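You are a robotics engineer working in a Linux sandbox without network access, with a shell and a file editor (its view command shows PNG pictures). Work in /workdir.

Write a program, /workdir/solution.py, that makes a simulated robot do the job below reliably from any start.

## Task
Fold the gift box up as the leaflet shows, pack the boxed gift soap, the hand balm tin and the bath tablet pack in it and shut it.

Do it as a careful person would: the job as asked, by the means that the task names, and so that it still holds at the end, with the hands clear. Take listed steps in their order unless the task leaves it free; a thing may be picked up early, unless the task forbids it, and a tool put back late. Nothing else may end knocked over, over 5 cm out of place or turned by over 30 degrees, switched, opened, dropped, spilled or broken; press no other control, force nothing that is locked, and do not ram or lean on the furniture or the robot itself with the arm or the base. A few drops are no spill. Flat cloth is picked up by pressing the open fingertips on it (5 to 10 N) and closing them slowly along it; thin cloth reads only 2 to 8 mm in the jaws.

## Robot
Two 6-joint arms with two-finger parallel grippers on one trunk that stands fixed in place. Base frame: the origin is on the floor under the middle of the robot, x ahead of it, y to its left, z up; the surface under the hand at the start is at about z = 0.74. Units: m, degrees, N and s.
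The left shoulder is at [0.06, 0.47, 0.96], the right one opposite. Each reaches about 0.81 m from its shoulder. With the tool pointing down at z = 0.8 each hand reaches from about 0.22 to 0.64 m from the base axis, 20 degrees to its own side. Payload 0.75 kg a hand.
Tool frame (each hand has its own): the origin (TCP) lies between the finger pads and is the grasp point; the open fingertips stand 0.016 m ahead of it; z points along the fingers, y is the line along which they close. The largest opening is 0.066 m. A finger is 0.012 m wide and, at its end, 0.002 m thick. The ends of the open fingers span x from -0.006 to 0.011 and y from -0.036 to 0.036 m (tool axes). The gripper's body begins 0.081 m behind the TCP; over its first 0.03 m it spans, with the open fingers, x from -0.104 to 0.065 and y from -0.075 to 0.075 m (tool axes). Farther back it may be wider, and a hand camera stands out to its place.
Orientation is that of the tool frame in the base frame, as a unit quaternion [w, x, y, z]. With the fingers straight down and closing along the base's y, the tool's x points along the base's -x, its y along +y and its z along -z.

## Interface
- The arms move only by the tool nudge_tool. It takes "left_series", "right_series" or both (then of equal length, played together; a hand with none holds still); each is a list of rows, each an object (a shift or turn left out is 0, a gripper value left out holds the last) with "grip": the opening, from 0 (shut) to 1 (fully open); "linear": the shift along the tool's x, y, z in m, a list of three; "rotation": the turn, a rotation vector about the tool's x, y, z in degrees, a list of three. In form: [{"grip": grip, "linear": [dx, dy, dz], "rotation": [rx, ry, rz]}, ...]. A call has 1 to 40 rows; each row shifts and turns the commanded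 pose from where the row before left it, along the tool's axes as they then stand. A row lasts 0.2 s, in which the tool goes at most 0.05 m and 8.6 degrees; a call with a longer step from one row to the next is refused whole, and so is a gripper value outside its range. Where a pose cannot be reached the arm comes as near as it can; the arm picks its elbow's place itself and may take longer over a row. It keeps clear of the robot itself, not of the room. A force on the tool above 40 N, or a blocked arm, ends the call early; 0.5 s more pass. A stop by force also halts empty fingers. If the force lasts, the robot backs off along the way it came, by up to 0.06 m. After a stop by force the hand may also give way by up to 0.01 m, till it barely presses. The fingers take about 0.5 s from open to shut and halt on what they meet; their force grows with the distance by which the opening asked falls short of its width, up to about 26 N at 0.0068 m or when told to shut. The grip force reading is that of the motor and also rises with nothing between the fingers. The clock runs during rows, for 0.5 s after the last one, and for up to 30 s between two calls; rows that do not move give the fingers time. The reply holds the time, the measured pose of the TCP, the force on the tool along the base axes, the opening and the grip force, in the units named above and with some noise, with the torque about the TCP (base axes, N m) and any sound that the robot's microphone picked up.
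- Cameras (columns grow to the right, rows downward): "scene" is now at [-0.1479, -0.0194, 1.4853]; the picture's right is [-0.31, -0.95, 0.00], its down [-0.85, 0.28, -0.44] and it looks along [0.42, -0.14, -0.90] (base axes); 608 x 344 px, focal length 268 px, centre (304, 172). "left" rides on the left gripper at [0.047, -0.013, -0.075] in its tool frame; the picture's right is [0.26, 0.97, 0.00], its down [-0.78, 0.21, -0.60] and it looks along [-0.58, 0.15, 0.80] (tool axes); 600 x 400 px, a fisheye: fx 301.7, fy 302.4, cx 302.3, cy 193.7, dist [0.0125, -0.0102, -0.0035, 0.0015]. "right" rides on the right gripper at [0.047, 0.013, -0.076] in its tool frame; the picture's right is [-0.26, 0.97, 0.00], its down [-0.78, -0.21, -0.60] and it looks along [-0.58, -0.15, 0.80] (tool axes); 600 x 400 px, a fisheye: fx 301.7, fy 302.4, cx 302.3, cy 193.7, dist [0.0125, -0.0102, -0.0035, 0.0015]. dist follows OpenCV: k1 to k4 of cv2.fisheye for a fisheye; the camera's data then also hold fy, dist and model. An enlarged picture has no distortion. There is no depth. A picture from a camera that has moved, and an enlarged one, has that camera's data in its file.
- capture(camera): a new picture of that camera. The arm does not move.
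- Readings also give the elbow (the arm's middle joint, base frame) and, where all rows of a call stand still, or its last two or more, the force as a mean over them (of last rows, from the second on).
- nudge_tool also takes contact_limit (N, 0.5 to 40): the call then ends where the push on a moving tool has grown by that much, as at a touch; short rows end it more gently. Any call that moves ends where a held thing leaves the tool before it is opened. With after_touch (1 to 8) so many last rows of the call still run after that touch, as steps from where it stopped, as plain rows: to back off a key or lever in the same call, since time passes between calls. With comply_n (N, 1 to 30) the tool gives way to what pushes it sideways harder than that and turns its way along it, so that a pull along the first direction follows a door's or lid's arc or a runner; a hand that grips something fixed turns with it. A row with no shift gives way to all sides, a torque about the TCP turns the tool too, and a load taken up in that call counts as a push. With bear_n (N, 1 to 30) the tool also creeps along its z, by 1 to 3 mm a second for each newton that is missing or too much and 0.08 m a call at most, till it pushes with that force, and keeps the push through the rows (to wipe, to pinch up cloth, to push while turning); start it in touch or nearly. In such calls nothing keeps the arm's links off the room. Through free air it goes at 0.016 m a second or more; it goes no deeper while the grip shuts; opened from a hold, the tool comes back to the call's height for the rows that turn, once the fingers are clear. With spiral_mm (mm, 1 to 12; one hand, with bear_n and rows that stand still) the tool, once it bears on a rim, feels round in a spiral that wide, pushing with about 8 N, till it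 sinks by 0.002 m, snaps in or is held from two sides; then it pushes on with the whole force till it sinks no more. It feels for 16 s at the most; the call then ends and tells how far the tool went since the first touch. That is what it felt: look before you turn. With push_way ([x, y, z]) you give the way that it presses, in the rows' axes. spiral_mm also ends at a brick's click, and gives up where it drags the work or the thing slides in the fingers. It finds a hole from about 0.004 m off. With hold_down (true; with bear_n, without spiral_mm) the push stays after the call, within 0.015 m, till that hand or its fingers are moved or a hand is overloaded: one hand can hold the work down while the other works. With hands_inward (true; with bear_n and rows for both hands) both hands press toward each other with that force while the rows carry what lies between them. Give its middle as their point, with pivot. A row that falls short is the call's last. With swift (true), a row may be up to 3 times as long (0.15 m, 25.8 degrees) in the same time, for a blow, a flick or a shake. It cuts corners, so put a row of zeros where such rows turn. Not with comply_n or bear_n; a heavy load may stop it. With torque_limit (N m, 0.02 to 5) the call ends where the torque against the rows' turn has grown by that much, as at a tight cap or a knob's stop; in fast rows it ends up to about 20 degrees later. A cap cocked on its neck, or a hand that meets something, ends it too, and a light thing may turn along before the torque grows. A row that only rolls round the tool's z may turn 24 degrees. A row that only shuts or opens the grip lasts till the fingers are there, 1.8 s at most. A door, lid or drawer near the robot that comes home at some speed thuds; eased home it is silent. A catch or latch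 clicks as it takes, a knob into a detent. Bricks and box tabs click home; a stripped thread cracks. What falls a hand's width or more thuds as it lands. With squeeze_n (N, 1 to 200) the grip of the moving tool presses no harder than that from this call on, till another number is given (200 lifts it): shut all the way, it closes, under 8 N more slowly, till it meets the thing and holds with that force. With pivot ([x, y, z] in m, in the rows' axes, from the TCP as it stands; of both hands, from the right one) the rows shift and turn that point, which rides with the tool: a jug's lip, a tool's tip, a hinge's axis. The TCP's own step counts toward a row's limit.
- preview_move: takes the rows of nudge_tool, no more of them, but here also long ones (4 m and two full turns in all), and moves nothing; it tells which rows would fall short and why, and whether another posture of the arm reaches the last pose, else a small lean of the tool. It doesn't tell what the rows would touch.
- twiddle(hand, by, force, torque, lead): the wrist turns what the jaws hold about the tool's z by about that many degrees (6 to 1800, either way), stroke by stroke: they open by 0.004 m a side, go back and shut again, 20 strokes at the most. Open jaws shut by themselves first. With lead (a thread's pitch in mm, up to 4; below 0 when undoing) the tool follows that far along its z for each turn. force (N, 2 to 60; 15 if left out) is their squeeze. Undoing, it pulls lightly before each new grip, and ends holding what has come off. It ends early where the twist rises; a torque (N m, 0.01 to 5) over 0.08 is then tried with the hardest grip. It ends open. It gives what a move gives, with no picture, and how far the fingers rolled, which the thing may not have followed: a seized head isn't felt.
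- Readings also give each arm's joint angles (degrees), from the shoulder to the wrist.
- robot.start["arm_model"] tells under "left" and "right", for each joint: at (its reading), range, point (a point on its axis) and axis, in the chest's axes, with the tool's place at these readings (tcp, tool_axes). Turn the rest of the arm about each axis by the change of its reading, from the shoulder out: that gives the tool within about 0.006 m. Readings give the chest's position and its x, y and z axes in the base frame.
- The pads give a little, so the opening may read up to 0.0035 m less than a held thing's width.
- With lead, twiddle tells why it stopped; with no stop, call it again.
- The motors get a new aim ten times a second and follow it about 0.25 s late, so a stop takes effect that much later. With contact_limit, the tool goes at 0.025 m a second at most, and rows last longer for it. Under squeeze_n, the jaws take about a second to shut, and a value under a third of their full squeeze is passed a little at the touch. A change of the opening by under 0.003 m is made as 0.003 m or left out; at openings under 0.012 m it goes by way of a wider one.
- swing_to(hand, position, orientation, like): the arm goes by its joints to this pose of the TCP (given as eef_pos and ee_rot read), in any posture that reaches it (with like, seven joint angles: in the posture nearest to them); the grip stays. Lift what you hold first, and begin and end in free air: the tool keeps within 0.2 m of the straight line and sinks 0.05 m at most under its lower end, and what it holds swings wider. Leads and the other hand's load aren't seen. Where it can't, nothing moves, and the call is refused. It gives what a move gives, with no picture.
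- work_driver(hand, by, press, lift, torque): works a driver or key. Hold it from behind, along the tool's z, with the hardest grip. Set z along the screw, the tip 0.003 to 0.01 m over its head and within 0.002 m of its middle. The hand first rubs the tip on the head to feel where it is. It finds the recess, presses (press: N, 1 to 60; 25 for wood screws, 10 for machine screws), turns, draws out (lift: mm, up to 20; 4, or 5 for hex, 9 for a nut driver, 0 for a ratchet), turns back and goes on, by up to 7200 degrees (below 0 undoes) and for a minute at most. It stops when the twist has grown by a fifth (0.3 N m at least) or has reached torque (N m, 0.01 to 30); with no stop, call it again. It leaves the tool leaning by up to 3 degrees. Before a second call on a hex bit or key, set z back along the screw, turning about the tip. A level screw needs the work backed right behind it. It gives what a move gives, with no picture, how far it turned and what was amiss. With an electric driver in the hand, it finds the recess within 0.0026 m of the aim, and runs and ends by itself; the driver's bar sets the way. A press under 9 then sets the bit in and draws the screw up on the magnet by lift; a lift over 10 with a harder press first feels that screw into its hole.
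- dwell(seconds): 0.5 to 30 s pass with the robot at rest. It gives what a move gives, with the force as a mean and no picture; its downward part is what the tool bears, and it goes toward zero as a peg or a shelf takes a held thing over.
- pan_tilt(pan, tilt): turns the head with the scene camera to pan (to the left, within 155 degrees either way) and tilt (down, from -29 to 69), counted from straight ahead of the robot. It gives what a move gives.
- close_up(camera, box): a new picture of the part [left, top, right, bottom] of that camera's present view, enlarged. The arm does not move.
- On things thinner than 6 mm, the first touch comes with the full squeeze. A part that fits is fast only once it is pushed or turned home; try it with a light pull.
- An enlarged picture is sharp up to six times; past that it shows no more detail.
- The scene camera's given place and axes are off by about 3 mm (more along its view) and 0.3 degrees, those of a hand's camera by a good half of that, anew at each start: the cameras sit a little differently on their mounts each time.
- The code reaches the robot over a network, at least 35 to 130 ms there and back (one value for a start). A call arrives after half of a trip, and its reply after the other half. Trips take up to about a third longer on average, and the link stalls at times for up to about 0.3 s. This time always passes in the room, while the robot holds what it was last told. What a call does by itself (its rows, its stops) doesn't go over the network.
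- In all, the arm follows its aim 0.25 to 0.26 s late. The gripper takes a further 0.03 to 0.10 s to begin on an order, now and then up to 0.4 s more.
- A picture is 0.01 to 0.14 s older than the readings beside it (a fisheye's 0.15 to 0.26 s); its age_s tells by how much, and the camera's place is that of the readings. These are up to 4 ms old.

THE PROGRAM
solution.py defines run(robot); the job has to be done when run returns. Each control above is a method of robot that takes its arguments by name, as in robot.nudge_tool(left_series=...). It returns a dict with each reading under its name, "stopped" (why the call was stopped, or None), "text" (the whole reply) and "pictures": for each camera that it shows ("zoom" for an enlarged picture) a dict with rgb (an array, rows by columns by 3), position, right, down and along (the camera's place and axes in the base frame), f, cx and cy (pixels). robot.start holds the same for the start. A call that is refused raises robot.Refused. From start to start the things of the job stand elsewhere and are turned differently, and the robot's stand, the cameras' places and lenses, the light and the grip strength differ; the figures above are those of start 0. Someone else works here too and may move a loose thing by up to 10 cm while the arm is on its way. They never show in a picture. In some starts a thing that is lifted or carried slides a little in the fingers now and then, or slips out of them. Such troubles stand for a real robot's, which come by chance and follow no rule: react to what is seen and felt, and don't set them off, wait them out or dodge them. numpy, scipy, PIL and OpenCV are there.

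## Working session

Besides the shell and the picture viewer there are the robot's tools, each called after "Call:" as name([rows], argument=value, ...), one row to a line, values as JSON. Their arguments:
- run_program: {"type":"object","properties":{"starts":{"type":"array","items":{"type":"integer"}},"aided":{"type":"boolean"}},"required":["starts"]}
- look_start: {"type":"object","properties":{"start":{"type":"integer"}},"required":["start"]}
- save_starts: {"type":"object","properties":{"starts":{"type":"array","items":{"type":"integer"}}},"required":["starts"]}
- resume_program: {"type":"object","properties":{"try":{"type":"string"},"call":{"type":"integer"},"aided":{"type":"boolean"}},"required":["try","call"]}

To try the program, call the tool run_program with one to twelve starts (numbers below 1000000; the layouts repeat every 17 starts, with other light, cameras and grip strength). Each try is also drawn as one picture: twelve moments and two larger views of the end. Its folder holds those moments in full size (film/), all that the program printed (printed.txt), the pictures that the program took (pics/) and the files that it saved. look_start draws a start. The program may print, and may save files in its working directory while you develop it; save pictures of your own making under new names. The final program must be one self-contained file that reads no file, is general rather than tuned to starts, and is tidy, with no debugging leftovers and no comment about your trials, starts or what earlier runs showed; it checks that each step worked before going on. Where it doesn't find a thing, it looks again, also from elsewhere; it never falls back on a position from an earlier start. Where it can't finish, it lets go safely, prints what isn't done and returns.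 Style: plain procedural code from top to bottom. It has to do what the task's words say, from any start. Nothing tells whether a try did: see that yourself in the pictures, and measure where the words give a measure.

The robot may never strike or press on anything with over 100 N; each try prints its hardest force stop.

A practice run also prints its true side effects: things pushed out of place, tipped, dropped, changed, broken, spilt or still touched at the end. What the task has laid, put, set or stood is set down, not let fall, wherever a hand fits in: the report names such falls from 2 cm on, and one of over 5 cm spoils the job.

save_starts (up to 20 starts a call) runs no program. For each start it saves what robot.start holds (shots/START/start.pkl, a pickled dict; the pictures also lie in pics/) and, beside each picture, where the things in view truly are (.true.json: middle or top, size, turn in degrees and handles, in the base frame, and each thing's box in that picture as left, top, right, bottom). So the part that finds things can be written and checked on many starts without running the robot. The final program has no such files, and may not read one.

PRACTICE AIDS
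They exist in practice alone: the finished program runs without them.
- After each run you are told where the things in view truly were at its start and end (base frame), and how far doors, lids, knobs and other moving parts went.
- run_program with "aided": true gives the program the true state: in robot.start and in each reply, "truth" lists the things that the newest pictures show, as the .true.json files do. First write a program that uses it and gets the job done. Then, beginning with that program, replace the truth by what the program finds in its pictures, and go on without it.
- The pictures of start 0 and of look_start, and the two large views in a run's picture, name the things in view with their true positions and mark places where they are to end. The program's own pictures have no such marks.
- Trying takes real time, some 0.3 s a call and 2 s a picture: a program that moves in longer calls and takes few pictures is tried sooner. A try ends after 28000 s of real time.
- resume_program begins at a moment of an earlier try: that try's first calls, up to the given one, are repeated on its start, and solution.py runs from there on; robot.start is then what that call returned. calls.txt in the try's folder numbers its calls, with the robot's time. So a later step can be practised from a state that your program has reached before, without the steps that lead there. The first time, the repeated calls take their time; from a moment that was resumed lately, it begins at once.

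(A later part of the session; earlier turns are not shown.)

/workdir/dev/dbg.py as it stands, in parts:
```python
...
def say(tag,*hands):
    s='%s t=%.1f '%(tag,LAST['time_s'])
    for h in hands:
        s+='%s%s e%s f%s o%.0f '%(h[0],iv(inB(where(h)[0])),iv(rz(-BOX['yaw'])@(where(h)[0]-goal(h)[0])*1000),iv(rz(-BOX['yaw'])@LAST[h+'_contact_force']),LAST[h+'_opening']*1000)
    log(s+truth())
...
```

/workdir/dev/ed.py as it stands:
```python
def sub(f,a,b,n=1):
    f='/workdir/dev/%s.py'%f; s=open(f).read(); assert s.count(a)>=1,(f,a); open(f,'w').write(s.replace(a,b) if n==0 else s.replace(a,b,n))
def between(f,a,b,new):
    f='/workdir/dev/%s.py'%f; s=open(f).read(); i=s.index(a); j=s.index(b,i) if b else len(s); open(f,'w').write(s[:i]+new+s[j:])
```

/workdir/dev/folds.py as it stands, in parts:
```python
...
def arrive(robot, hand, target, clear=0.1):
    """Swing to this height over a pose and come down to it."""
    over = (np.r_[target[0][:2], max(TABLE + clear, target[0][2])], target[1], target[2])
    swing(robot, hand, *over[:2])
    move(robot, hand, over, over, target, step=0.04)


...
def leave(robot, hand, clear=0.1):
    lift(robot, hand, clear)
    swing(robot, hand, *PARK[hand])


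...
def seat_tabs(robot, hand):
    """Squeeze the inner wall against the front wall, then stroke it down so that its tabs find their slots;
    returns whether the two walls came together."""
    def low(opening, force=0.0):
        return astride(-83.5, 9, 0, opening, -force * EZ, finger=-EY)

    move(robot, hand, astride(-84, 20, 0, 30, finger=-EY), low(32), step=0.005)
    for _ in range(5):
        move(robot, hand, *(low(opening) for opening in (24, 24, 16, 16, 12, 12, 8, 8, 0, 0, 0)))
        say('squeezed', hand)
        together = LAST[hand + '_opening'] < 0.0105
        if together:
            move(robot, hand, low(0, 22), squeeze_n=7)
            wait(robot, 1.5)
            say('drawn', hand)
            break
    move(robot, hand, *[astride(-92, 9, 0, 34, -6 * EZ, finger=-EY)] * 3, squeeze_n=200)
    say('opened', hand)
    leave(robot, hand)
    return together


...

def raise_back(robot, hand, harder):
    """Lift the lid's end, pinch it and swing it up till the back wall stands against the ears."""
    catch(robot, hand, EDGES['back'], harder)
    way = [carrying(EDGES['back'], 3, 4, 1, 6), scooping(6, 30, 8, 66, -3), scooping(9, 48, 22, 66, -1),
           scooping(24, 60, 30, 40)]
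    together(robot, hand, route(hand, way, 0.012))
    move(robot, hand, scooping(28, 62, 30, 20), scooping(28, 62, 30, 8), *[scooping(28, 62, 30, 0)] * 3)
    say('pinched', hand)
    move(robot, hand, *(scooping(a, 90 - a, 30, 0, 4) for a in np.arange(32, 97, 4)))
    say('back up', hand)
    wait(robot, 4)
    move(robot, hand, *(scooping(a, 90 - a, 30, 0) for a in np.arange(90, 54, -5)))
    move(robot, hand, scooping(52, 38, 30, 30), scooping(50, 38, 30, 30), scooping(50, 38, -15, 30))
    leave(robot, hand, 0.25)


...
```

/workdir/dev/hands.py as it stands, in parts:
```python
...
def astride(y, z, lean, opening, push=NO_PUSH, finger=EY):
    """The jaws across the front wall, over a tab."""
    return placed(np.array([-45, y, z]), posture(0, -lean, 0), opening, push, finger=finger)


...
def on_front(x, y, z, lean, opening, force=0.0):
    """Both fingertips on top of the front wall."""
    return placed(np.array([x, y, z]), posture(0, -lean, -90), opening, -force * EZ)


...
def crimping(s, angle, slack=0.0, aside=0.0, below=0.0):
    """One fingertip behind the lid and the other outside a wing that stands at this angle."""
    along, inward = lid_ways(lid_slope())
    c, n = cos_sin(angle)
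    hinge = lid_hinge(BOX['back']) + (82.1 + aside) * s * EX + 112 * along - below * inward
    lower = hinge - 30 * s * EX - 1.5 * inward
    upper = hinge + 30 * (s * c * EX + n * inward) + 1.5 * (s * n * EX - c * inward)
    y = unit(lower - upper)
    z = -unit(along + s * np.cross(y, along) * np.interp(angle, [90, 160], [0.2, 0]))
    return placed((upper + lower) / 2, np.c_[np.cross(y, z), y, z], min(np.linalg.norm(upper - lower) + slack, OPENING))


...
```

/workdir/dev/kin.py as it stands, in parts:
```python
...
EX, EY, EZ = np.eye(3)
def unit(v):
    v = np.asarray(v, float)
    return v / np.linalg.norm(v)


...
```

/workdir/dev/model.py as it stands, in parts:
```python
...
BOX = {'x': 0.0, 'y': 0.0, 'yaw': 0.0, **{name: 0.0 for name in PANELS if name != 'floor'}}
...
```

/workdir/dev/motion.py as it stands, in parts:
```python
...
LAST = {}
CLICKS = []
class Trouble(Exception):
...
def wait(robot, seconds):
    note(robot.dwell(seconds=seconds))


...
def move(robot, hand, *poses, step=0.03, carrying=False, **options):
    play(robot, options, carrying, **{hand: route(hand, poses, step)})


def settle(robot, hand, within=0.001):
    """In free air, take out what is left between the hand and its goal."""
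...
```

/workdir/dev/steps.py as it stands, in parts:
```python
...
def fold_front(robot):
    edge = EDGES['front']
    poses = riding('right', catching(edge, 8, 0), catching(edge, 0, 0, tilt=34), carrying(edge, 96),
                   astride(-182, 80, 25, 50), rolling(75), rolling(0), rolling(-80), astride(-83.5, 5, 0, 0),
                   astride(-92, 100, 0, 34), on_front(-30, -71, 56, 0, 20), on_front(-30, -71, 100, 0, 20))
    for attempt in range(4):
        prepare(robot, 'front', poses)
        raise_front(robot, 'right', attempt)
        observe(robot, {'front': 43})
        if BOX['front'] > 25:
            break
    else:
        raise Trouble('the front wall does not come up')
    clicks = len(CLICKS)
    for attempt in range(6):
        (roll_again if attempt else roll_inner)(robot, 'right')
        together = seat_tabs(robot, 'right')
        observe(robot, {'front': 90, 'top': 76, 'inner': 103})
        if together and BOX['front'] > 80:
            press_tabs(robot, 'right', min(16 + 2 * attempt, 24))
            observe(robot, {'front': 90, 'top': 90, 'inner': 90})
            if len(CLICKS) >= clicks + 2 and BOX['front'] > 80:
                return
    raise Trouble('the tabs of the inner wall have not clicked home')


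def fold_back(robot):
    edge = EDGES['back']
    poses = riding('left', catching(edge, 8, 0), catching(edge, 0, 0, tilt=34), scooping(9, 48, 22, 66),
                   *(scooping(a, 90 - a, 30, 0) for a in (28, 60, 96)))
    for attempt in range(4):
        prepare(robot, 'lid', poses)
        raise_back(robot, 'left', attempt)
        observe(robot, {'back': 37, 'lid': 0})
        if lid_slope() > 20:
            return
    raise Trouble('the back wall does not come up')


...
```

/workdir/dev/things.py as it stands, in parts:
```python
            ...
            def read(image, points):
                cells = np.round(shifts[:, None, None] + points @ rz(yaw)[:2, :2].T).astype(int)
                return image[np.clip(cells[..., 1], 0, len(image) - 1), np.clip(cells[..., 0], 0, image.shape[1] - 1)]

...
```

```bash
cd /workdir && python3 - <<'E'
exec(open('dev/ed.py').read())
sub('dev/hands.py',"""    y = unit(lower - upper)
    z = -unit(along + s * np.cross(y, along) * np.interp(angle, [90, 160], [0.2, 0]))""","""    y = s * unit(lower - upper)
    z = -unit(along + np.cross(y, along) * np.interp(angle, [90, 160], [0.2, 0]))""")
between('dev/folds.py',"        together = LAST[hand + '_opening'] < 0.0105","def raise_back",'''        closed = LAST[hand + '_opening'] < 0.0105
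        if closed:
            move(robot, hand, low(0, 20), squeeze_n=7)
            wait(robot, 1.5)
            say('drawn', hand)
            move(robot, hand, low(0, 3))
            break
    move(robot, hand, *[astride(-92, 9, 0, 34, -3 * EZ, finger=-EY)] * 3, squeeze_n=200)
    say('opened', hand)
    leave(robot, hand)
    return closed


def press_tabs(robot, hand):
    """Press on the inner wall's top, harder and harder, till both tabs have clicked."""
    arrive(robot, hand, on_front(-30, -71, 66, 0, 20))
    settle(robot, hand)
    move(robot, hand, on_front(-30, -71, 56, 0, 20, 5), step=0.004)
    for force in (16, 20, 24, 28, 32):
        move(robot, hand, *[on_front(-30, -71, 56, 0, 20, force)] * 4)
        say('pressed %d' % force, hand)
        if len(CLICKS) >= 2:
            break
    leave(robot, hand)


''')
between('dev/steps.py',"    clicks = len(CLICKS)","def fold_back",'''    for attempt in range(6):
        (roll_again if attempt else roll_inner)(robot, 'right')
        closed = seat_tabs(robot, 'right')
        observe(robot, {'front': 90, 'top': 76, 'inner': 103})
        if closed and BOX['front'] > 80:
            press_tabs(robot, 'right')
            observe(robot, {'front': 90, 'top': 90, 'inner': 90})
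            if len(CLICKS) >= 2 and BOX['front'] > 80:
                return
    raise Trouble('the tabs of the inner wall have not clicked home')


''')
E
cat dev/ed.py; grep -n "def raise_back" -A3 dev/folds.py | head; grep -n "def fold_back" -B3 -A2 dev/steps.py; cat dev/x_full.py; time ./mk x_full aided=1 dry=1,13,10,15 2>&1 | tail -60 | cut -c1-200
```

```text
def sub(f,a,b,n=1):
    f='/workdir/dev/%s.py'%f; s=open(f).read(); assert s.count(a)>=1,(f,a); open(f,'w').write(s.replace(a,b) if n==0 else s.replace(a,b,n))
def between(f,a,b,new):
    f='/workdir/dev/%s.py'%f; s=open(f).read(); i=s.index(a); j=s.index(b,i) if b else len(s); open(f,'w').write(s[:i]+new+s[j:])
243:def raise_back(robot, hand, harder):
244-    """Lift the lid's end, pinch it and swing it up till the back wall stands against the ears."""
245-    catch(robot, hand, EDGES['back'], harder)
246-    way = [carrying(EDGES['back'], 3, 4, 1, 6), scooping(6, 30, 8, 66, -3), scooping(9, 48, 22, 66, -1),
88-    raise Trouble('the tabs of the inner wall have not clicked home')
89-
90-
91:def fold_back(robot):
92-    edge = EDGES['back']
93-    poses = riding('left', catching(edge, 8, 0), catching(edge, 0, 0, tilt=34), scooping(9, 48, 22, 66),
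def run(robot):
    if 'STATE' in globals(): load_state(robot)
    else:
        note(robot.start)
        scene,views,(counts,_)=survey(robot); SCENE['view']=scene; log(counts)
        if not DRY:
            items=zoom(robot,scene,[(x,y,TABLE) for x,_ in GIFT_AREA for _,y in GIFT_AREA],0)
            pickle.dump(dict(scene=slim(scene),views=[slim(v) for v in views],items=slim(items),ARM=ARM,BOX=BOX,MOUNT=MOUNT,truth=LAST.get('truth')),open('survey.pkl','wb'))
        follow_truth(); find_gifts(robot); map_room(scene); save_room()
    for what,step in STEPS[FIRST:LAST_STEP]:
        log('==== '+what,LAST['time_s']); say(what); wait(robot,.5)
        try: step(robot)
        except Trouble as e:
            if DRY: raise
            log('TROUBLE',e); return
    log('==== end',LAST['time_s'])
--- start 1
dry ok: calls 368 drags 8 time 720 cpu 66
--- start 13
dry ok: calls 371 drags 8 time 717 cpu 61
--- start 10
dry ok: calls 405 drags 10 time 777 cpu 64
--- start 15
  NEAR before slid {'drag things': '-2'}
  NEAR before slid {'drag things': '-5'}
  plan 8
  NEAR before ear bent {'right platform': '-3(-196,-65,94)'}
dry ok: calls 372 drags 7 time 721 cpu 67Traceback (most recent call last):
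  File "<stdin>", line 2, in <module>
  File "<string>", line 2, in sub
FileNotFoundError: [Errno 2] No such file or directory: '/workdir/dev/dev/hands.py.py'

real	1m8.258s
user	2m14.108s
sys	0m0.620s
```

```bash
cd /workdir && cat dev/vision.py dev/setup.py dev/things.py dev/room.py
```

```text
# ---------------------------------------------------------------- cameras
MOUNT = {camera: np.zeros(6) for camera in HANDS + ('scene',)}    # mm and degrees, in the camera's own axes


def make_view(picture, camera):
    u, _, vt = np.linalg.svd(np.c_[picture['right'], picture['down'], picture['along']])
    rgb = cv2.GaussianBlur(picture['rgb'].astype(np.float32), (0, 0), 0.8) + 4
    log = np.log(rgb)
    return dict(picture, camera=camera, axes=u @ vt, q=ARM[camera]['q'] if camera in HANDS else None,
                light=log.mean(2), green=log[..., 1] - 0.6 * log[..., 0] - 0.4 * log[..., 2],
                warm=log[..., 0] - log[..., 2])


def look(robot, camera):
    if camera in HANDS:
        wait(robot, 0.5)
    return make_view(robot.capture(camera=camera)['pictures'][camera], camera)


def camera_pose(view, offset=None, mount=None):
    """Where the camera truly was."""
    camera, place, axes = view['camera'], view['position'], view['axes']
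    mount = MOUNT[camera] if mount is None else mount
    place, axes = place + axes @ mount[:3] / 1000, axes @ rx(mount[3]) @ ry(mount[4]) @ rz(mount[5])
    if camera in HANDS:
        read_tip, read_axes = forward(camera, view['q'])
        tip, true_axes = forward(camera, view['q'] + (ARM[camera]['offset'] if offset is None else offset))
        error = true_axes @ read_axes.T
        place, axes = tip + error @ (place - read_tip), error @ axes
    return place, axes


def project(view, points, pose=None):
    place, axes = pose or camera_pose(view)
    d = (points - place) @ axes
    if view.get('model') == 'fisheye':
        r = np.hypot(d[..., 0], d[..., 1]) + 1e-9
        t = np.arctan2(r, d[..., 2])
        scale = t * np.polyval([*view['dist'][::-1], 1], np.minimum(t, 1.4) ** 2) / r
    else:
        scale = 1 / np.maximum(d[..., 2], 1e-3)
    return np.stack([view['cx'] - 0.5 + view['f'] * d[..., 0] * scale,
                     view['cy'] - 0.5 + view.get('fy', view['f']) * d[..., 1] * scale], -1)


def sample(image, pixels):
    pixels = np.clip(pixels, -10, 5000).astype(np.float32)
    return cv2.remap(image, pixels[..., 0], pixels[..., 1], cv2.INTER_LINEAR, borderValue=float('nan'))


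def zoom(robot, view, points, margin=6):
    """An enlarged scene picture that holds these points."""
    pixels = project(view, np.array(points))
    width, height = 2 * round(view['cx']), 2 * round(view['cy'])
    low = np.clip(pixels.min(0) - margin, 0, [width - 20, height - 20])
    high = np.clip(pixels.max(0) + margin, low + 20, [width, height])
    reply = robot.close_up(camera='scene', box=[int(v) for v in (*low, *high)])
    LAST['truth'] = reply.get('truth', [])  # DEBUG
    return make_view(reply['pictures']['zoom'], 'scene')


GRID = 0.002
GRID_X, GRID_Y = np.meshgrid(np.arange(-0.1, 0.95, GRID), np.arange(-0.75, 0.95, GRID))


def from_above(view, height):
    """The view's light, green and warm maps laid on a level plane."""
    pixels = project(view, np.dstack([GRID_X, GRID_Y, np.full_like(GRID_X, height)]))
    return [sample(view[name], pixels) for name in ('light', 'green', 'warm')]


def table_colour(light, green):
    """The table's typical lightness and greenness."""
    near = (GRID_X > 0.25) & (GRID_X < 0.6) & (np.abs(GRID_Y) < 0.5) & (light > np.log(45))
    table = near & (green > np.percentile(green[near], 25) + 0.06)
    return np.median(light[table]), np.median(green[table])


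def view_table(view):
    """The table's light, green and warm in this view: those of its greener pixels."""
    maps = np.stack([view[key][::3, ::3].ravel() for key in ('light', 'green', 'warm')])
    maps = maps[:, maps[0] > np.percentile(maps[0], 90) - 1.0]
    return np.median(maps[:, maps[1] > np.percentile(maps[1], 90) - 0.07], axis=1)


def find_blank(view):
    """Match the blank's outline, card within and table around; returns how well it fits (0 to 1)."""
    light, green, _ = from_above(view, TABLE + CARD / 1000)
    table_light, table_green = table_colour(light, green)
    seen = light > table_light - 0.8
    card = np.where(seen, np.clip((table_green - 0.09 - green) / 0.04, -1, 1), 0).astype(np.float32)[::2, ::2]
    best = (-1,)
    for yaw in range(-180, 180, 3):
        mask = blank_mask(0.5 / GRID, yaw, 181)
        kernel = np.ones((9, 9), np.uint8)
        inner, outer = mask - cv2.erode(mask, kernel), cv2.dilate(mask, kernel) - mask
        pattern = (0.3 * mask / mask.sum() + 0.2 * inner / inner.sum() - 0.5 * outer / outer.sum()).astype(np.float32)
        _, score, _, (i, j) = cv2.minMaxLoc(cv2.matchTemplate(card, pattern, cv2.TM_CCORR))
        best = max(best, (score, GRID_X[0, 2 * (i + 90)], GRID_Y[2 * (j + 90), 0], yaw))
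    BOX.update(x=best[1], y=best[2], yaw=float(best[3]))
    return best[0]


# ---------------------------------------------------------------- calibration on the flat blank
RIM, RIM_OUT = blank_rim()
OFFSET_SPREAD = np.array([1.0, 1.0, 1.2, 2.5, 2.5, 3.0])
MOUNT_SPREAD = {'left': np.repeat([1.5, 0.2], 3), 'right': np.repeat([1.5, 0.2], 3),
                'scene': np.array([3, 3, 6, 0.3, 0.3, 0.3])}


def rim_points(x, y, yaw, points):
    return points @ rz(yaw).T / 1000 + [x, y, TABLE + CARD / 2000]


def match_rim(view, place, reach):
    """For each rim point, the nearest card-to-table edge across it: (indices, pixels, directions)."""
    pose = camera_pose(view)
    pixels, ahead, beside = (project(view, rim_points(*place, RIM + d), pose)
                             for d in (0, RIM_OUT, np.cross(RIM_OUT, EZ)))
    along = (beside - pixels) / (np.linalg.norm(beside - pixels, axis=1, keepdims=True) + 1e-9)
    across = along[:, ::-1] * [1, -1]
    across *= np.sign(np.sum(across * (ahead - pixels), 1, keepdims=True))
    steps = np.arange(-reach - 4, reach + 4.1, 0.5)
    ray = pixels[:, None] + across[:, None] * steps[:, None]
    light, green = sample(view['light'], ray), sample(view['green'], ray)
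    with np.errstate(invalid='ignore'):
        rise = green[:, 16:] - green[:, :-16]
        good = (rise > 0.07) & (light[:, :-16] > np.log(60)) & (light[:, 16:] > np.log(35))
        good &= light[:, :-16] > light[:, 16:] - 0.05
    drop = np.exp(light[:, 6:-10]) - np.exp(light[:, 10:-6])
    score = np.where(good, rise if reach > 6 else drop, 0)
    peak = np.clip(score.argmax(1), 1, score.shape[1] - 2)
    rows = np.arange(len(peak))
    before, top, after = (score[rows, peak + d] for d in (-1, 0, 1))
    fine = np.clip((after - before) / np.maximum(2 * (2 * top - before - after), 1e-6), -0.5, 0.5)
    found = np.flatnonzero((top > 0) & (before > 0) & (after > 0))
    return found, (pixels + across * (steps[8:-8][peak] + 0.5 * fine)[:, None])[found], across[found]


def least_misfit(misfit, start, spread, centre, softness):
    """Robust Gauss-Newton fit of values that are known beforehand to within their spread of the centre."""
    x = np.array(start, float)
    for _ in range(3):
        r = misfit(x)
        slope = np.stack([(misfit(x + 1e-3 * spread * e) - r) / 1e-3 for e in np.eye(len(x))], 1)
        for _ in range(3):
            weight = 1 / (softness ** 2 + r ** 2)
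            normal = slope.T @ (slope * weight[:, None]) + np.eye(len(x))
            step = np.linalg.solve(normal, -slope.T @ (weight * r) - (x - centre) / spread)
            x, r = x + step * spread, r + slope @ step
    return x, r, np.sqrt(np.diag(np.linalg.inv(normal))) * spread


def calibrate(views, reaches):
    """Fit the blank's place, the joints' zero errors and the cameras' seats to the views; returns matches per view."""
    cameras = list(MOUNT)

    def unpack(x):
        return x[:3], {c: x[3 + 6 * i:9 + 6 * i] for i, c in enumerate(cameras)}, {'left': x[21:27], 'right': x[27:]}

    def misfit(x):
        place, mounts, offsets = unpack(x)
        parts = []
        for view, (found, pixels, across) in zip(views, matches):
            pose = camera_pose(view, offsets.get(view['camera']), mounts[view['camera']])
            parts.append(np.sum((project(view, rim_points(*place, RIM[found]), pose) - pixels) * across, 1))
        return np.concatenate(parts)

    spread = np.concatenate([[0.05, 0.05, 10], *(MOUNT_SPREAD[c] for c in cameras), OFFSET_SPREAD, OFFSET_SPREAD])
    for reach in reaches:
        place = [BOX['x'], BOX['y'], BOX['yaw']]
        matches = [match_rim(view, place, view.pop('reach', 4) if reach == 0 else reach) for view in views]
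        x = np.concatenate([place, *MOUNT.values(), *(ARM[hand]['offset'] for hand in HANDS)])
        x, r, _ = least_misfit(misfit, x, spread, np.r_[place, np.zeros(30)], max(2.0, reach / 3))
        place, mounts, offsets = unpack(x)
        BOX.update(x=place[0], y=place[1], yaw=place[2])
        MOUNT.update(mounts)
        for hand in HANDS:
            ARM[hand]['offset'] = offsets[hand]
    ends = np.cumsum([len(found) for found, _, _ in matches])[:-1]
    return [int(np.sum(np.abs(part) < 1.5)) for part in np.split(r, ends)], np.split(r, ends)


# ---------------------------------------------------------------- getting ready
def posture(lean_x, lean_y, roll, yaw=0.0):
    """Tool axes: the wrist leans toward +x and +y by these degrees; at roll 0 the jaws close along y."""
    z = -unit([np.tan(np.radians(lean_x)), np.tan(np.radians(lean_y)), 1])
    y = unit(np.cross(z, rz(roll) @ -EX))
    return rz(yaw) @ np.c_[np.cross(y, z), y, z]


PARK = {hand: (np.array([0.29, -0.45 * MIRROR[hand], 0.98]), posture(0, 0, 0)) for hand in HANDS}


SCENE = {}


def survey(robot):
    for hand in HANDS:
        swing(robot, hand, *PARK[hand])
    note(robot.pan_tilt(pan=8, tilt=52))
    scene = look(robot, 'scene')
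    if find_blank(scene) < 0.4:
        raise Trouble('the flat gift box is not in sight')
    views = [zoom(robot, scene, rim_points(BOX['x'], BOX['y'], BOX['yaw'], RIM))]
    calibrate(views, [25, 12, 5, 3])
    y = BOX['y']
    stations = {'left': [(0.33, y + 0.15, 0.92, -10, 25, -100), (0.34, y - 0.02, 0.90, 0, 25, 0),
                         (0.35, y - 0.02, 0.92, 0, 0, 80), (0.33, y + 0.08, 0.87, 10, 10, -50)],
                'right': [(0.33, min(y - 0.12, 0.06), 0.92, -15, -30, 100), (0.33, min(y - 0.1, 0.03), 0.92, -10, -20, 10),
                          (0.33, min(y - 0.1, -0.02), 0.90, 0, -5, 60), (0.34, min(y - 0.04, 0.09), 0.88, -20, -35, 45)]}
    for hand in HANDS:
        for *tip, lean_x, lean_y, roll in stations[hand]:
            swing(robot, hand, np.array(tip), posture(lean_x, lean_y, roll))
            views.append(look(robot, hand))
        swing(robot, hand, *PARK[hand])
    return scene, views, calibrate(views, [40, 25, 12, 5, 3, 3])


# ---------------------------------------------------------------- finding the gifts
GIFT_SIZES = {'soap': (75, 48, 22), 'tin': (48, 48, 20), 'tablets': (85, 36, 20)}    # mm, in the order of packing
GIFT_AREA = ((0.21, -0.44), (0.70, 0.20))
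GIFTS = {}
FINE = 0.001


def gift_rim(name):
    """Points on the four sides of a gift's top (of the tin: its label), in mm, and their outward directions."""
    k = np.linspace(-0.85, 0.85, 12)
    if name == 'tin':
        outward = np.array([np.c_[cos_sin(90 * side + 45 * k)] for side in range(4)])
        return 21.5 * outward, outward
    half = np.array(GIFT_SIZES[name][:2]) / 2
    outward = np.array([np.tile(np.round(cos_sin(90 * side)), (len(k), 1)) for side in range(4)])
    return (outward + outward[..., ::-1] * k[:, None]) * half, outward


def gift_likeness(name, light, green, warm, table):
    """How much each spot has this gift's colours, from 0 to 1."""
    def rising(value, low, high):
        return np.clip((value - low) / (high - low), 0, 1)

    light, green, warm = light - table[0], green - table[1], warm - table[2]
    lit = rising(light, -1.1, -0.8)
    if name == 'soap':
        return lit * rising(-green - 0.5 * warm, 0.2, 0.28)
    if name == 'tin':
        return lit * rising(warm, 0.33, 0.5) * rising(-green, 0.08, 0.14)
    ink = cv2.morphologyEx(light, cv2.MORPH_BLACKHAT, np.ones((7, 7), np.uint8))
    return cv2.dilate(rising(ink, 0.08, 0.2) * lit * rising(green, -0.08, -0.03), np.ones((3, 3), np.uint8))


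def fit_gift(name, colours, likeness, start):
    """Lay the gift's outline on the edges near this cell of the maps: (score, x, y, yaw)."""
    rim, outward = gift_rim(name)
    best = (0, *start, 0)
    for reach, step, yaws in ((21, 3, np.arange(0, 180, 5)), (3, 1, np.arange(-5, 5.1, 1))):
        shifts = np.mgrid[-reach:reach + 1:step, -reach:reach + 1:step].reshape(2, -1).T + best[1:3]
        tried = []
        for yaw in [0] if name == 'tin' else best[3] + yaws:
            def read(image, points):
                cells = np.round(shifts[:, None, None] + points @ rz(yaw)[:2, :2].T).astype(int)
                return image[np.clip(cells[..., 1], 0, len(image) - 1), np.clip(cells[..., 0], 0, image.shape[1] - 1)]

            width = 1 + step / 2
            contrast = (read(colours, rim - width * outward) - read(colours, rim + width * outward)).mean(2)
            sides = np.sqrt(np.minimum(np.linalg.norm(contrast, axis=2), 1.2))
            inside = np.mean([read(likeness, rim * k).mean((1, 2)) for k in (0.25, 0.5, 0.75)], axis=0)
            score = (sides.mean(1) + sides.min(1)) / 2 * np.minimum(1, inside / 0.35)
            tried.append((score.max(), *shifts[score.argmax()], yaw))
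        best = max(tried)
    return best


def find_gift(view, name, low, high):
    """Look for a gift between these corners of the table: (score, place of its top's middle, yaw)."""
    x, y = np.meshgrid(*(np.arange(a, b, FINE) for a, b in zip(low, high)))
    top = TABLE + GIFT_SIZES[name][2] / 1000
    pixels = project(view, np.dstack([x, y, np.full_like(x, top)]))
    table = view_table(view)
    maps = [np.nan_to_num(sample(view[key], pixels), nan=fill) for key, fill in zip(('light', 'green', 'warm'), table)]
    likeness = gift_likeness(name, *maps, table).astype(np.float32)
    colours = np.dstack(maps) * [1, 2, 1]
    heat, found = cv2.GaussianBlur(likeness, (0, 0), 12), []
    for _ in range(3):
        _, peak, _, cell = cv2.minMaxLoc(heat)
        score, i, j, yaw = fit_gift(name, colours, likeness, cell)
        found.append((score * min(1, peak / 0.4), np.array([low[0] + i * FINE, low[1] + j * FINE, top]), float(yaw)))
        cv2.circle(heat, cell, 35, 0, -1)
    return max(found, key=lambda hit: hit[0])


def gift_distance(gift, points):
    """mm from a gift's outline to each point, seen from above."""
    local = np.abs(1000 * (points - gift['place']) @ rz(gift['yaw']))[:, :2]
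    if gift['name'] == 'tin':
        return np.linalg.norm(local, axis=1) - 24
    beyond = local - np.array(GIFT_SIZES[gift['name']][:2]) / 2
    return np.linalg.norm(np.maximum(beyond, 0), axis=1) + np.minimum(beyond.max(1), 0)


def loose_gifts():
    return [gift for gift in GIFTS.values() if not gift['packed']]


# ---------------------------------------------------------------- room to work in
PLATFORM_X, PLATFORM_Z = 0.165, 0.833
HAND_BODY = np.array([(x, y * side, z) for side in (1, -1) for x, y, z in (
    (4, 38, 0), (4, 60, -70), (-30, 75, -90), (32, 75, -90), (-30, 75, -127), (32, 75, -127), (65, 28, -85),
    (65, 28, -108), (-115, 23, -105), (-115, 23, -155), (32, 32, -235), (-32, 32, -235))]) / 1000
ROOM = {}
STRETCHED = 38.0    # degrees: the elbow's angle at the end of the useful reach
ROOMY = 22.0    # mm or degrees: more leeway than this is no better


def to_grid(points):
    return (np.asarray(points)[..., :2] - [GRID_X[0, 0], GRID_Y[0, 0]]) / GRID


def map_room(view):
    """How far each place is from the end of the bare table, and from things that stand on it."""
    light, green, _ = from_above(view, TABLE)
    with np.errstate(invalid='ignore'):
        bare = (green > table_colour(light, green)[1] - 0.1).astype(np.uint8)
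    ours = np.zeros_like(bare)
    for corners in panel_corners(BOX).values():
        cv2.fillPoly(ours, [np.round(to_grid(corners)).astype(np.int32)], 1)
    for gift in GIFTS.values():
        cv2.circle(ours, np.round(to_grid(gift['place'] + [0.008, 0, 0])).astype(int).tolist(), 26, 1, -1)
    ours = cv2.dilate(ours, np.ones((5, 5), np.uint8)) * (np.nan_to_num(light) > table_colour(light, green)[0] - 1)
    bare = cv2.morphologyEx(bare | ours, cv2.MORPH_CLOSE, np.ones((5, 5), np.uint8))
    for name, free in (('table', bare), ('things', bare | (GRID_X < 0.35))):
        ROOM[name] = 1000 * GRID * (cv2.distanceTransform(free, cv2.DIST_L2, 5)
                                    - cv2.distanceTransform(1 - free, cv2.DIST_L2, 5))


def room_at(name, points):
    i, j = np.clip(np.round(to_grid(points)).astype(int), 0, np.array(GRID_X.shape[::-1]) - 1).T
    return ROOM[name][j, i]


def clearance(points):
    """mm between these points and the platform or what stands on the table; the leaflet leans back."""
    platform = np.hypot(np.maximum(points[:, 0] - PLATFORM_X, 0), np.maximum(points[:, 2] - PLATFORM_Z, 0))
    return min(1000 * platform.min(), (room_at('things', points) + 400 * (points[:, 2] - TABLE)).min())


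def leeway(hand, tip, axes, *_):
    """How far a pose is from the arm's limits (degrees) and from what is around (mm)."""
    q = inverse(hand, tip, axes)
    if q is None:
        return -100.0
    return min((q - LOW).min(), (HIGH - q).min(), q[2] - STRETCHED, clearance(tip + HAND_BODY @ axes.T) - 8)


def riding(hand, *poses):
    """Poses of a hand as they stand to the box."""
    return [(hand, in_box(tip), rz(-BOX['yaw']) @ axes) for tip, axes, *_ in poses]


def box_place():
    return np.array([BOX['x'], BOX['y'], BOX['yaw']])


def box_leeway(place, poses, enough=-np.inf):
    """The least leeway of poses that ride with the box, were it at this place."""
    spin, middle, least = rz(place[2]), np.array([place[0], place[1], TABLE]), ROOMY
    for hand, tip, axes in poses:
        if least <= enough:
            break
        tip, axes = middle + spin @ tip / 1000, spin @ axes
        least = min(least, leeway(hand, tip, axes))
        fingers = tip + HAND_BODY[[0, 12]] @ axes.T
        if tip[2] < TABLE + 0.012:
            least = min([least, room_at('table', fingers).min() + 8]
                        + [gift_distance(gift, fingers).min() - 6 for gift in loose_gifts()])
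    return least


def best_place(poses, yaws=range(-20, 21, 4)):
    """(leeway, place) of the place where the box should lie for these poses."""
    def free_around(x, y, yaw):
        points = [x, y, TABLE] + outline @ rz(yaw).T
        return min([clearance(points) + 8] + [gift_distance(gift, points).min() - 10 for gift in loose_gifts()])

    here, outline = box_place(), (box_outline(BOX) - at(0, 0, 0)) @ rz(BOX['yaw'])
    places = np.stack(np.meshgrid(np.arange(0.29, 0.46, 0.01), np.arange(-0.07, 0.17, 0.01), yaws), -1).reshape(-1, 3)
    costs = np.linalg.norm((places - here) * [40, 40, 0.08], axis=1) + 0.2 * np.abs(places[:, 2])
    best_score, best, tight = -np.inf, (-100.0, here), min(free_around(*here) - 3, 12)
    for k in np.argsort(costs):
        enough = best_score + costs[k]
        if ROOMY <= enough:
            break
        least = free_around(*places[k])
        if least > enough:
            least = min(least, box_leeway(places[k], poses, enough))
        if least > enough and all(free_around(*on_the_way) > tight for on_the_way in np.linspace(here, places[k], 8)):
            best_score, best = least - costs[k], (least, places[k])
    return best
```

```bash
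cd /workdir && python3 - <<'E'
exec(open('dev/ed.py').read())
sub('hands',"""    y = unit(lower - upper)
    z = -unit(along + s * np.cross(y, along) * np.interp(angle, [90, 160], [0.2, 0]))""","""    y = s * unit(lower - upper)
    z = -unit(along + np.cross(y, along) * np.interp(angle, [90, 160], [0.2, 0]))""")
between('folds',"        together = LAST[hand + '_opening'] < 0.0105","def raise_back",'''        closed = LAST[hand + '_opening'] < 0.0105
        if closed:
            move(robot, hand, low(0, 20), squeeze_n=7)
            wait(robot, 1.5)
            say('drawn', hand)
            move(robot, hand, low(0, 3))
            break
    move(robot, hand, *[astride(-92, 9, 0, 34, -3 * EZ, finger=-EY)] * 3, squeeze_n=200)
    say('opened', hand)
    leave(robot, hand)
    return closed


def press_tabs(robot, hand):
    """Press on the inner wall's top, harder and harder, till both tabs have clicked."""
    arrive(robot, hand, on_front(-30, -71, 66, 0, 20))
    settle(robot, hand)
    move(robot, hand, on_front(-30, -71, 56, 0, 20, 5), step=0.004)
    for force in (16, 20, 24, 28, 32):
        move(robot, hand, *[on_front(-30, -71, 56, 0, 20, force)] * 4)
        say('pressed %d' % force, hand)
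        if len(CLICKS) >= 2:
            break
    leave(robot, hand)


''')
between('steps',"    clicks = len(CLICKS)","def fold_back",'''    for attempt in range(6):
        (roll_again if attempt else roll_inner)(robot, 'right')
        closed = seat_tabs(robot, 'right')
        observe(robot, {'front': 90, 'top': 76, 'inner': 103})
        if closed and BOX['front'] > 80:
            press_tabs(robot, 'right')
            observe(robot, {'front': 90, 'top': 90, 'inner': 90})
            if len(CLICKS) >= 2 and BOX['front'] > 80:
                return
    raise Trouble('the tabs of the inner wall have not clicked home')


''')
E
cat mk; time ./mk x_full aided=1 dry=1,10 v=1 2>&1 | grep -A60 "bending the wings" | grep -v "^  *\(gripped\|down\)" | cut -c1-160 | head -70
```

```text
#!/usr/bin/env python3
"""mk EXP [aided=1] [steps=a:b] [run=PREFIX t=TIME] [dry=0,1,2]"""
import sys,os,glob,pickle,base64,zlib,subprocess,numpy as np
os.chdir('/workdir'); exp=sys.argv[1]; o=dict(a.split('=') for a in sys.argv[2:])
parts=['kin','motion','model','vision','setup','things','hands','room','track','folds','steps','dbg','aided',exp]
a,b=(o.get('steps',':').split(':'))
src=''
for p in parts:
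    if p=='aided': src+='\nAIDED=%s; FIRST=%s; LAST_STEP=%s\n'%(o.get('aided','1'),a or 0,b or 99)
    if os.path.exists('dev/%s.py'%p): src+=open('dev/%s.py'%p).read()
if 'run' in o:
    d=glob.glob('runs/%s*'%o['run'])[0]
    f=open(d+'/states.pkl','rb'); S=[]
    while f.peek(1): S.append(pickle.load(f))
    t,st=min(S[::-1],key=lambda s:abs(s[0]-float(o['t'])))
    room,view=pickle.load(open(d+'/room.pkl','rb'))
    st['ROOM']={k:np.clip(v,-120,120).round().astype('i1') for k,v in room.items()}; st['SCENE']={'view':view}
    src+='\nSTATE=%r\n'%base64.b64encode(zlib.compress(pickle.dumps(st)))
    c=[l.split() for l in open(d+'/calls.txt') if l[0].isdigit()]
    print('resume',d[5:],'call',[(l[0],l[2]) for l in c if abs(float(l[1])-t)<.06],t)
open('solution.py','w').write(src); compile(src,'solution.py','exec')
if 'run' in o and 'dry' not in o: os.system('python3 dev/dry.py 2>&1 | tail -24')
ps=[subprocess.Popen(['python3','dev/dry.py',s]+(['v'] if 'v' in o else []),stdout=subprocess.PIPE,stderr=subprocess.STDOUT,text=True) for s in o.get('dry','').split(',') if s]
for p in ps: print(p.communicate()[0].rstrip()[-3500:])
real	0m28.207s
user	0m49.080s
sys	0m0.320s
```

```bash
cd /workdir && python3 dev/dry.py 10 v 2>&1 | cut -c1-120 | grep -n "" | sed -n '/bending the wings/,$p' | head -40; cat dev/dry.py | head -130
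```

```text
"""Runs solution.py against a stand-in that only integrates the rows (catches reach errors, typos and near misses)."""
import pickle,numpy as np,sys,os,json,glob,time
from scipy.spatial import cKDTree
os.environ['DRY']='1'; os.environ['OMP_NUM_THREADS']='1'
g={'__name__':'dry'}; exec(compile(open('solution.py').read(),'solution.py','exec'),g); os.chdir('tmp')
st=pickle.load(open('../shots/0/start.pkl','rb')); VERB='v' in sys.argv
g['log']=lambda *a:None
def boxpts(x,y,z,d=8):
    P=np.stack(np.meshgrid(*[np.linspace(a,b,max(2,int((b-a)/d)+1)) for a,b in (x,y,z)],indexing='ij'),-1)
    m=np.ones(P.shape[:3],bool); m[1:-1,1:-1,1:-1]=False
    return P[m]
BODY=np.vstack([boxpts((-30,32),(-75,75),(-127,-90),15),boxpts((30,65),(-28,28),(-108,-85),15),boxpts((-115,-55),(-23,23),(-155,-105),15),boxpts((-60,-20),(-23,23),(-160,-127),15),boxpts((-32,32),(-32,32),(-235,-127),20)])
FING=np.vstack([boxpts((-1.5-.27*d,10.3+.27*d),(0,min(27,2+.36*d)),(-d,-d),12) for d in range(0,86,10)])
def cloud(h,tip,R,grip):
    f=FING+[0,grip*33,0]; f=np.vstack([f,f*[1,-1,1]])
    el,wr=g['links'](h,g['inverse'](h,tip,R))[:2]
    fore=np.vstack([wr+(el-wr)*t+.03*np.vstack([np.eye(3),-np.eye(3)]) for t in np.linspace(0,1,10)])
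    return tip+f@R.T/1000,np.vstack([tip+BODY@R.T/1000,fore])
W={}; AT={}; CACHE={}
def card():
    k=tuple(g['BOX'].values())
    if CACHE.get('k')!=k:
        P=[c+(np.roll(c,-1,0)-c)*t for c in g['panel_corners'](g['BOX']).values() for t in np.arange(0,1,.05)]
        CACHE.update(k=k,t=cKDTree(np.vstack(P)))
    return CACHE['t']
def worst(k,v,p=None):
    if v<W.get(k,1e9): W[k]=v; AT[k]='' if p is None else g['iv'](g['in_box'](p))
def check(over={},tag=''):
    if not all('goal' in g['ARM'][h] for h in g['HANDS']) or not g['ROOM']: return
    C={h:cloud(h,*over.get(h,g['goal'](h)[:2]),g['goal'](h)[2]) for h in g['HANDS']}
    a,b=(np.vstack(C[h]) for h in g['HANDS'])
    d=cKDTree(a).query(b,distance_upper_bound=.03)[0]; worst(tag+'hands',d.min()*1000-16,b[d.argmin()])
    for h in (over or C):
        body=C[h][1]; P=np.vstack(C[h])
        worst(tag+h+' table',(body[:,2].min()-.74)*1000-15)
        d=np.hypot(np.maximum(P[:,0]-.165,0),np.maximum(P[:,2]-.833,0)); worst(tag+h+' platform',d.min()*1000-10,P[d.argmin()])
        d=g['room_at']('things',P)+550*(P[:,2]-.74); d[P[:,2]>1.0]=99; worst(tag+h+' leaflet',d.min()-8,P[d.argmin()])
        Q=P if over else body
        d=card().query(Q,distance_upper_bound=.04)[0]; worst(tag+h+' card',d.min()*1000-(20 if over else 10),Q[d.argmin()])
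        if not over:
            q=g['inverse'](h,*g['goal'](h)[:2]); worst(h+' q4',q[4]-14); worst(h+' stretch',q[2]-40)
            k=(h,'q'); 
            if k in CACHE: worst(h+' jump',40-np.abs(q-CACHE[k]).max())
            CACHE[k]=q
_rows=g['rows_to']
def rows_to(h,*a): check(); return _rows(h,*a)
g['rows_to']=rows_to
def flush(tag):
    bad={k:str(round(v))+AT[k] for k,v in W.items() if v<(-13 if k.endswith('card') else -3.5 if k=='hands' else -.5)}
    if bad: print('  NEAR before',tag,bad)
    W.clear()
def say(tag,*h):
    flush(tag)
    if not h and VERB and '->' not in tag and not tag.startswith('plan 2'): print(tag)
    if tag=='pressed': g['CLICKS'].extend([0,0])
    if tag.startswith('plan') and '->' not in tag and float(tag.split()[1])<10 and not VERB: print(' ',tag)
g['say']=say
def sweep(place):
    B=g['BOX']; c=[]
    for p in np.linspace(g['box_place'](),place,15):
        P=g['box_outline'](dict(B,x=p[0],y=p[1],yaw=p[2])); c.append((g['room_at']('things',P).min(),min([99]+[g['gift_distance'](k,P).min() for k in g['loose_gifts']()]),1000*P[P[:,2]<.84,0].min()-165))
    c=np.array(c); worst('drag things',c[:,0].min()-min(6,c[0,0]-1)); worst('drag gifts',c[:,1].min()-8); worst('drag platform',c[:,2].min()-min(6,c[0,2]-1))
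    CACHE['drags']=CACHE.get('drags',0)+1
_slide,_tow=g['slide'],g['tow']
def slide(robot,hands,place): sweep(place); VERB and print('   slide',hands,place*[1000,1000,1]); _slide(robot,hands,place)
def tow(robot,place): sweep(place); VERB and print('   tow',place*[1000,1000,1]); _tow(robot,place)
g['slide'],g['tow']=slide,tow
class Fake:
    class Refused(Exception): pass
    def __init__(s): s.start=st; s.r=dict(st); s.n=0; s.pics=0
    def _set(s,h,p,R):
        if g['inverse'](h,p+.016*R[:,2],R) is None: worst('command out of reach '+h,-1,p)
        s.__dict__['c'+h]=(p,R)
    def _ret(s,dt):
        for h in g['HANDS']:
            if 'aim' in g['ARM'][h]:
                t,R=g['forward'](h,g['ARM'][h]['aim']); s.r[h+'_eef_pos']=(t-.016*R[:,2]).tolist(); s.r[h+'_ee_rot']=g['to_quat'](R)
        s.r['time_s']+=dt; s.n+=1; return dict(s.r)
    def load(s,A):
        for h in A:
            p,R=A[h]['command']; s._set(h,p-.016*R[:,2],R)
    def swing_to(s,hand,position,orientation,like=None):
        A=g['ARM'][hand]
        for q in np.linspace(A['q'],A['aim'],14)[1:-1]: check({hand:g['forward'](hand,q+A['offset'])},'swing ')
        CACHE.pop((hand,'q'),None)
        s._set(hand,np.array(position),g['from_quat'](orientation)); return s._ret(2)
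    def nudge_tool(s,**k):
        for h in ('left','right'):
            rows=k.get(h+'_series')
            if rows:
                n=len(rows); assert n<=40
                for w in rows:
                    p,R=s.__dict__['c'+h]
                    assert np.linalg.norm(w.get('linear',0))<=.05 and np.linalg.norm(w.get('rotation',0))<=8.6 and 0<=w['grip']<=1
                    s._set(h,p+R@w.get('linear',[0,0,0]),R@g['from_rotvec'](w.get('rotation',[0,0,0])))
                    s.r[h+'_opening']=w['grip']*.066
                    if w['grip']==0 and g['GIFTS']:
                        k_=min(g['GIFTS'].values(),key=lambda k:np.linalg.norm(k['place']-p))
                        if k.get('squeeze_n')==10: s.w=g['GIFT_SIZES'][k_['name']][1]/1000
                        s.r[h+'_opening']=getattr(s,'w',0)
                    else: s.w=0
        return s._ret(.2*n+.6)
    def capture(s,camera): s.pics+=1; return s._ret(.1)
    def close_up(s,camera,box): s.pics+=1; r=s._ret(.1); r['pictures']={'zoom':st['pictures']['scene']}; return r
    def pan_tilt(s,**k): return s._ret(1)
    def dwell(s,seconds): return s._ret(seconds)
g['observe'],g['find_gifts'],g['sight_gift']=g['aided_observe'],g['aided_find_gifts'],g['aided_sight_gift']
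f=Fake(); t0=time.time()
if len(sys.argv)>1:
    n=int(sys.argv[1]); print('--- start',n)
    def survey(robot):
        d=pickle.load(open(sorted(glob.glob('../runs/*_start%d/survey.pkl'%n))[-1],'rb'))
        for h in g['HANDS']: g['ARM'][h].update(d['ARM'][h])
        g['BOX'].update(d['BOX']); g['MOUNT'].update(d['MOUNT']); f.load(g['ARM']); g['note'](f.dwell(.5))
        v=g['make_view'](d['items'],'scene')
        for k in g['GIFT_SIZES']:
            _,p,y=g['find_gift'](v,k,*g['GIFT_AREA']); g['GIFTS'][k]=dict(name=k,place=p,yaw=y,packed=False)
        return g['make_view'](d['scene'],'scene'),[],(0,0)
    g['survey']=survey
g['save_room']=lambda:None
try: g['run'](f)
except Exception as e:
    import traceback; flush('fail'); print(' < '.join('%s:%d'%(t.name,t.lineno) for t in traceback.extract_tb(e.__traceback__)[::-1]),repr(e)); print('DRY FAILED')
else: flush('end'); print('dry ok: calls',f.n,'drags',CACHE.get('drags'),'time',round(f.r['time_s']),'cpu',round(time.time()-t0))
```

```bash
cd /workdir && sed -i "s/if tag=='pressed': g/if tag=='pressed 16': g/" dev/dry.py && ./mk x_full aided=1 && (for s in 10 15; do python3 dev/dry.py $s v 2>&1 | cut -c1-140 | sed -n '/bending the wings/,$p' | head -30 & done; wait)
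```

```text
bending the wings
plan 16
plan 19
plan 19
   tow [390.  20.  -8.]
bending the flap
plan 18
packing the gifts
   tow [330. -20.  -4.]
pack soap 19 (180, -15, 180)
pack tin 22 (150, -10, 0)
pack tablets 22 (0, 0, 0)
shutting the lid
dry ok: calls 386 drags 8 time 743 cpu 30
bending the wings
plan 13
   tow [370.  30.   0.]
plan 19
   tow [390.  20.  -8.]
bending the flap
plan 18
packing the gifts
   tow [330. -20.  -4.]
pack soap 19 (180, -15, 180)
pack tin 22 (0, -10, 0)
pack tablets 22 (0, 0, 0)
shutting the lid
dry ok: calls 406 drags 10 time 778 cpu 38
```

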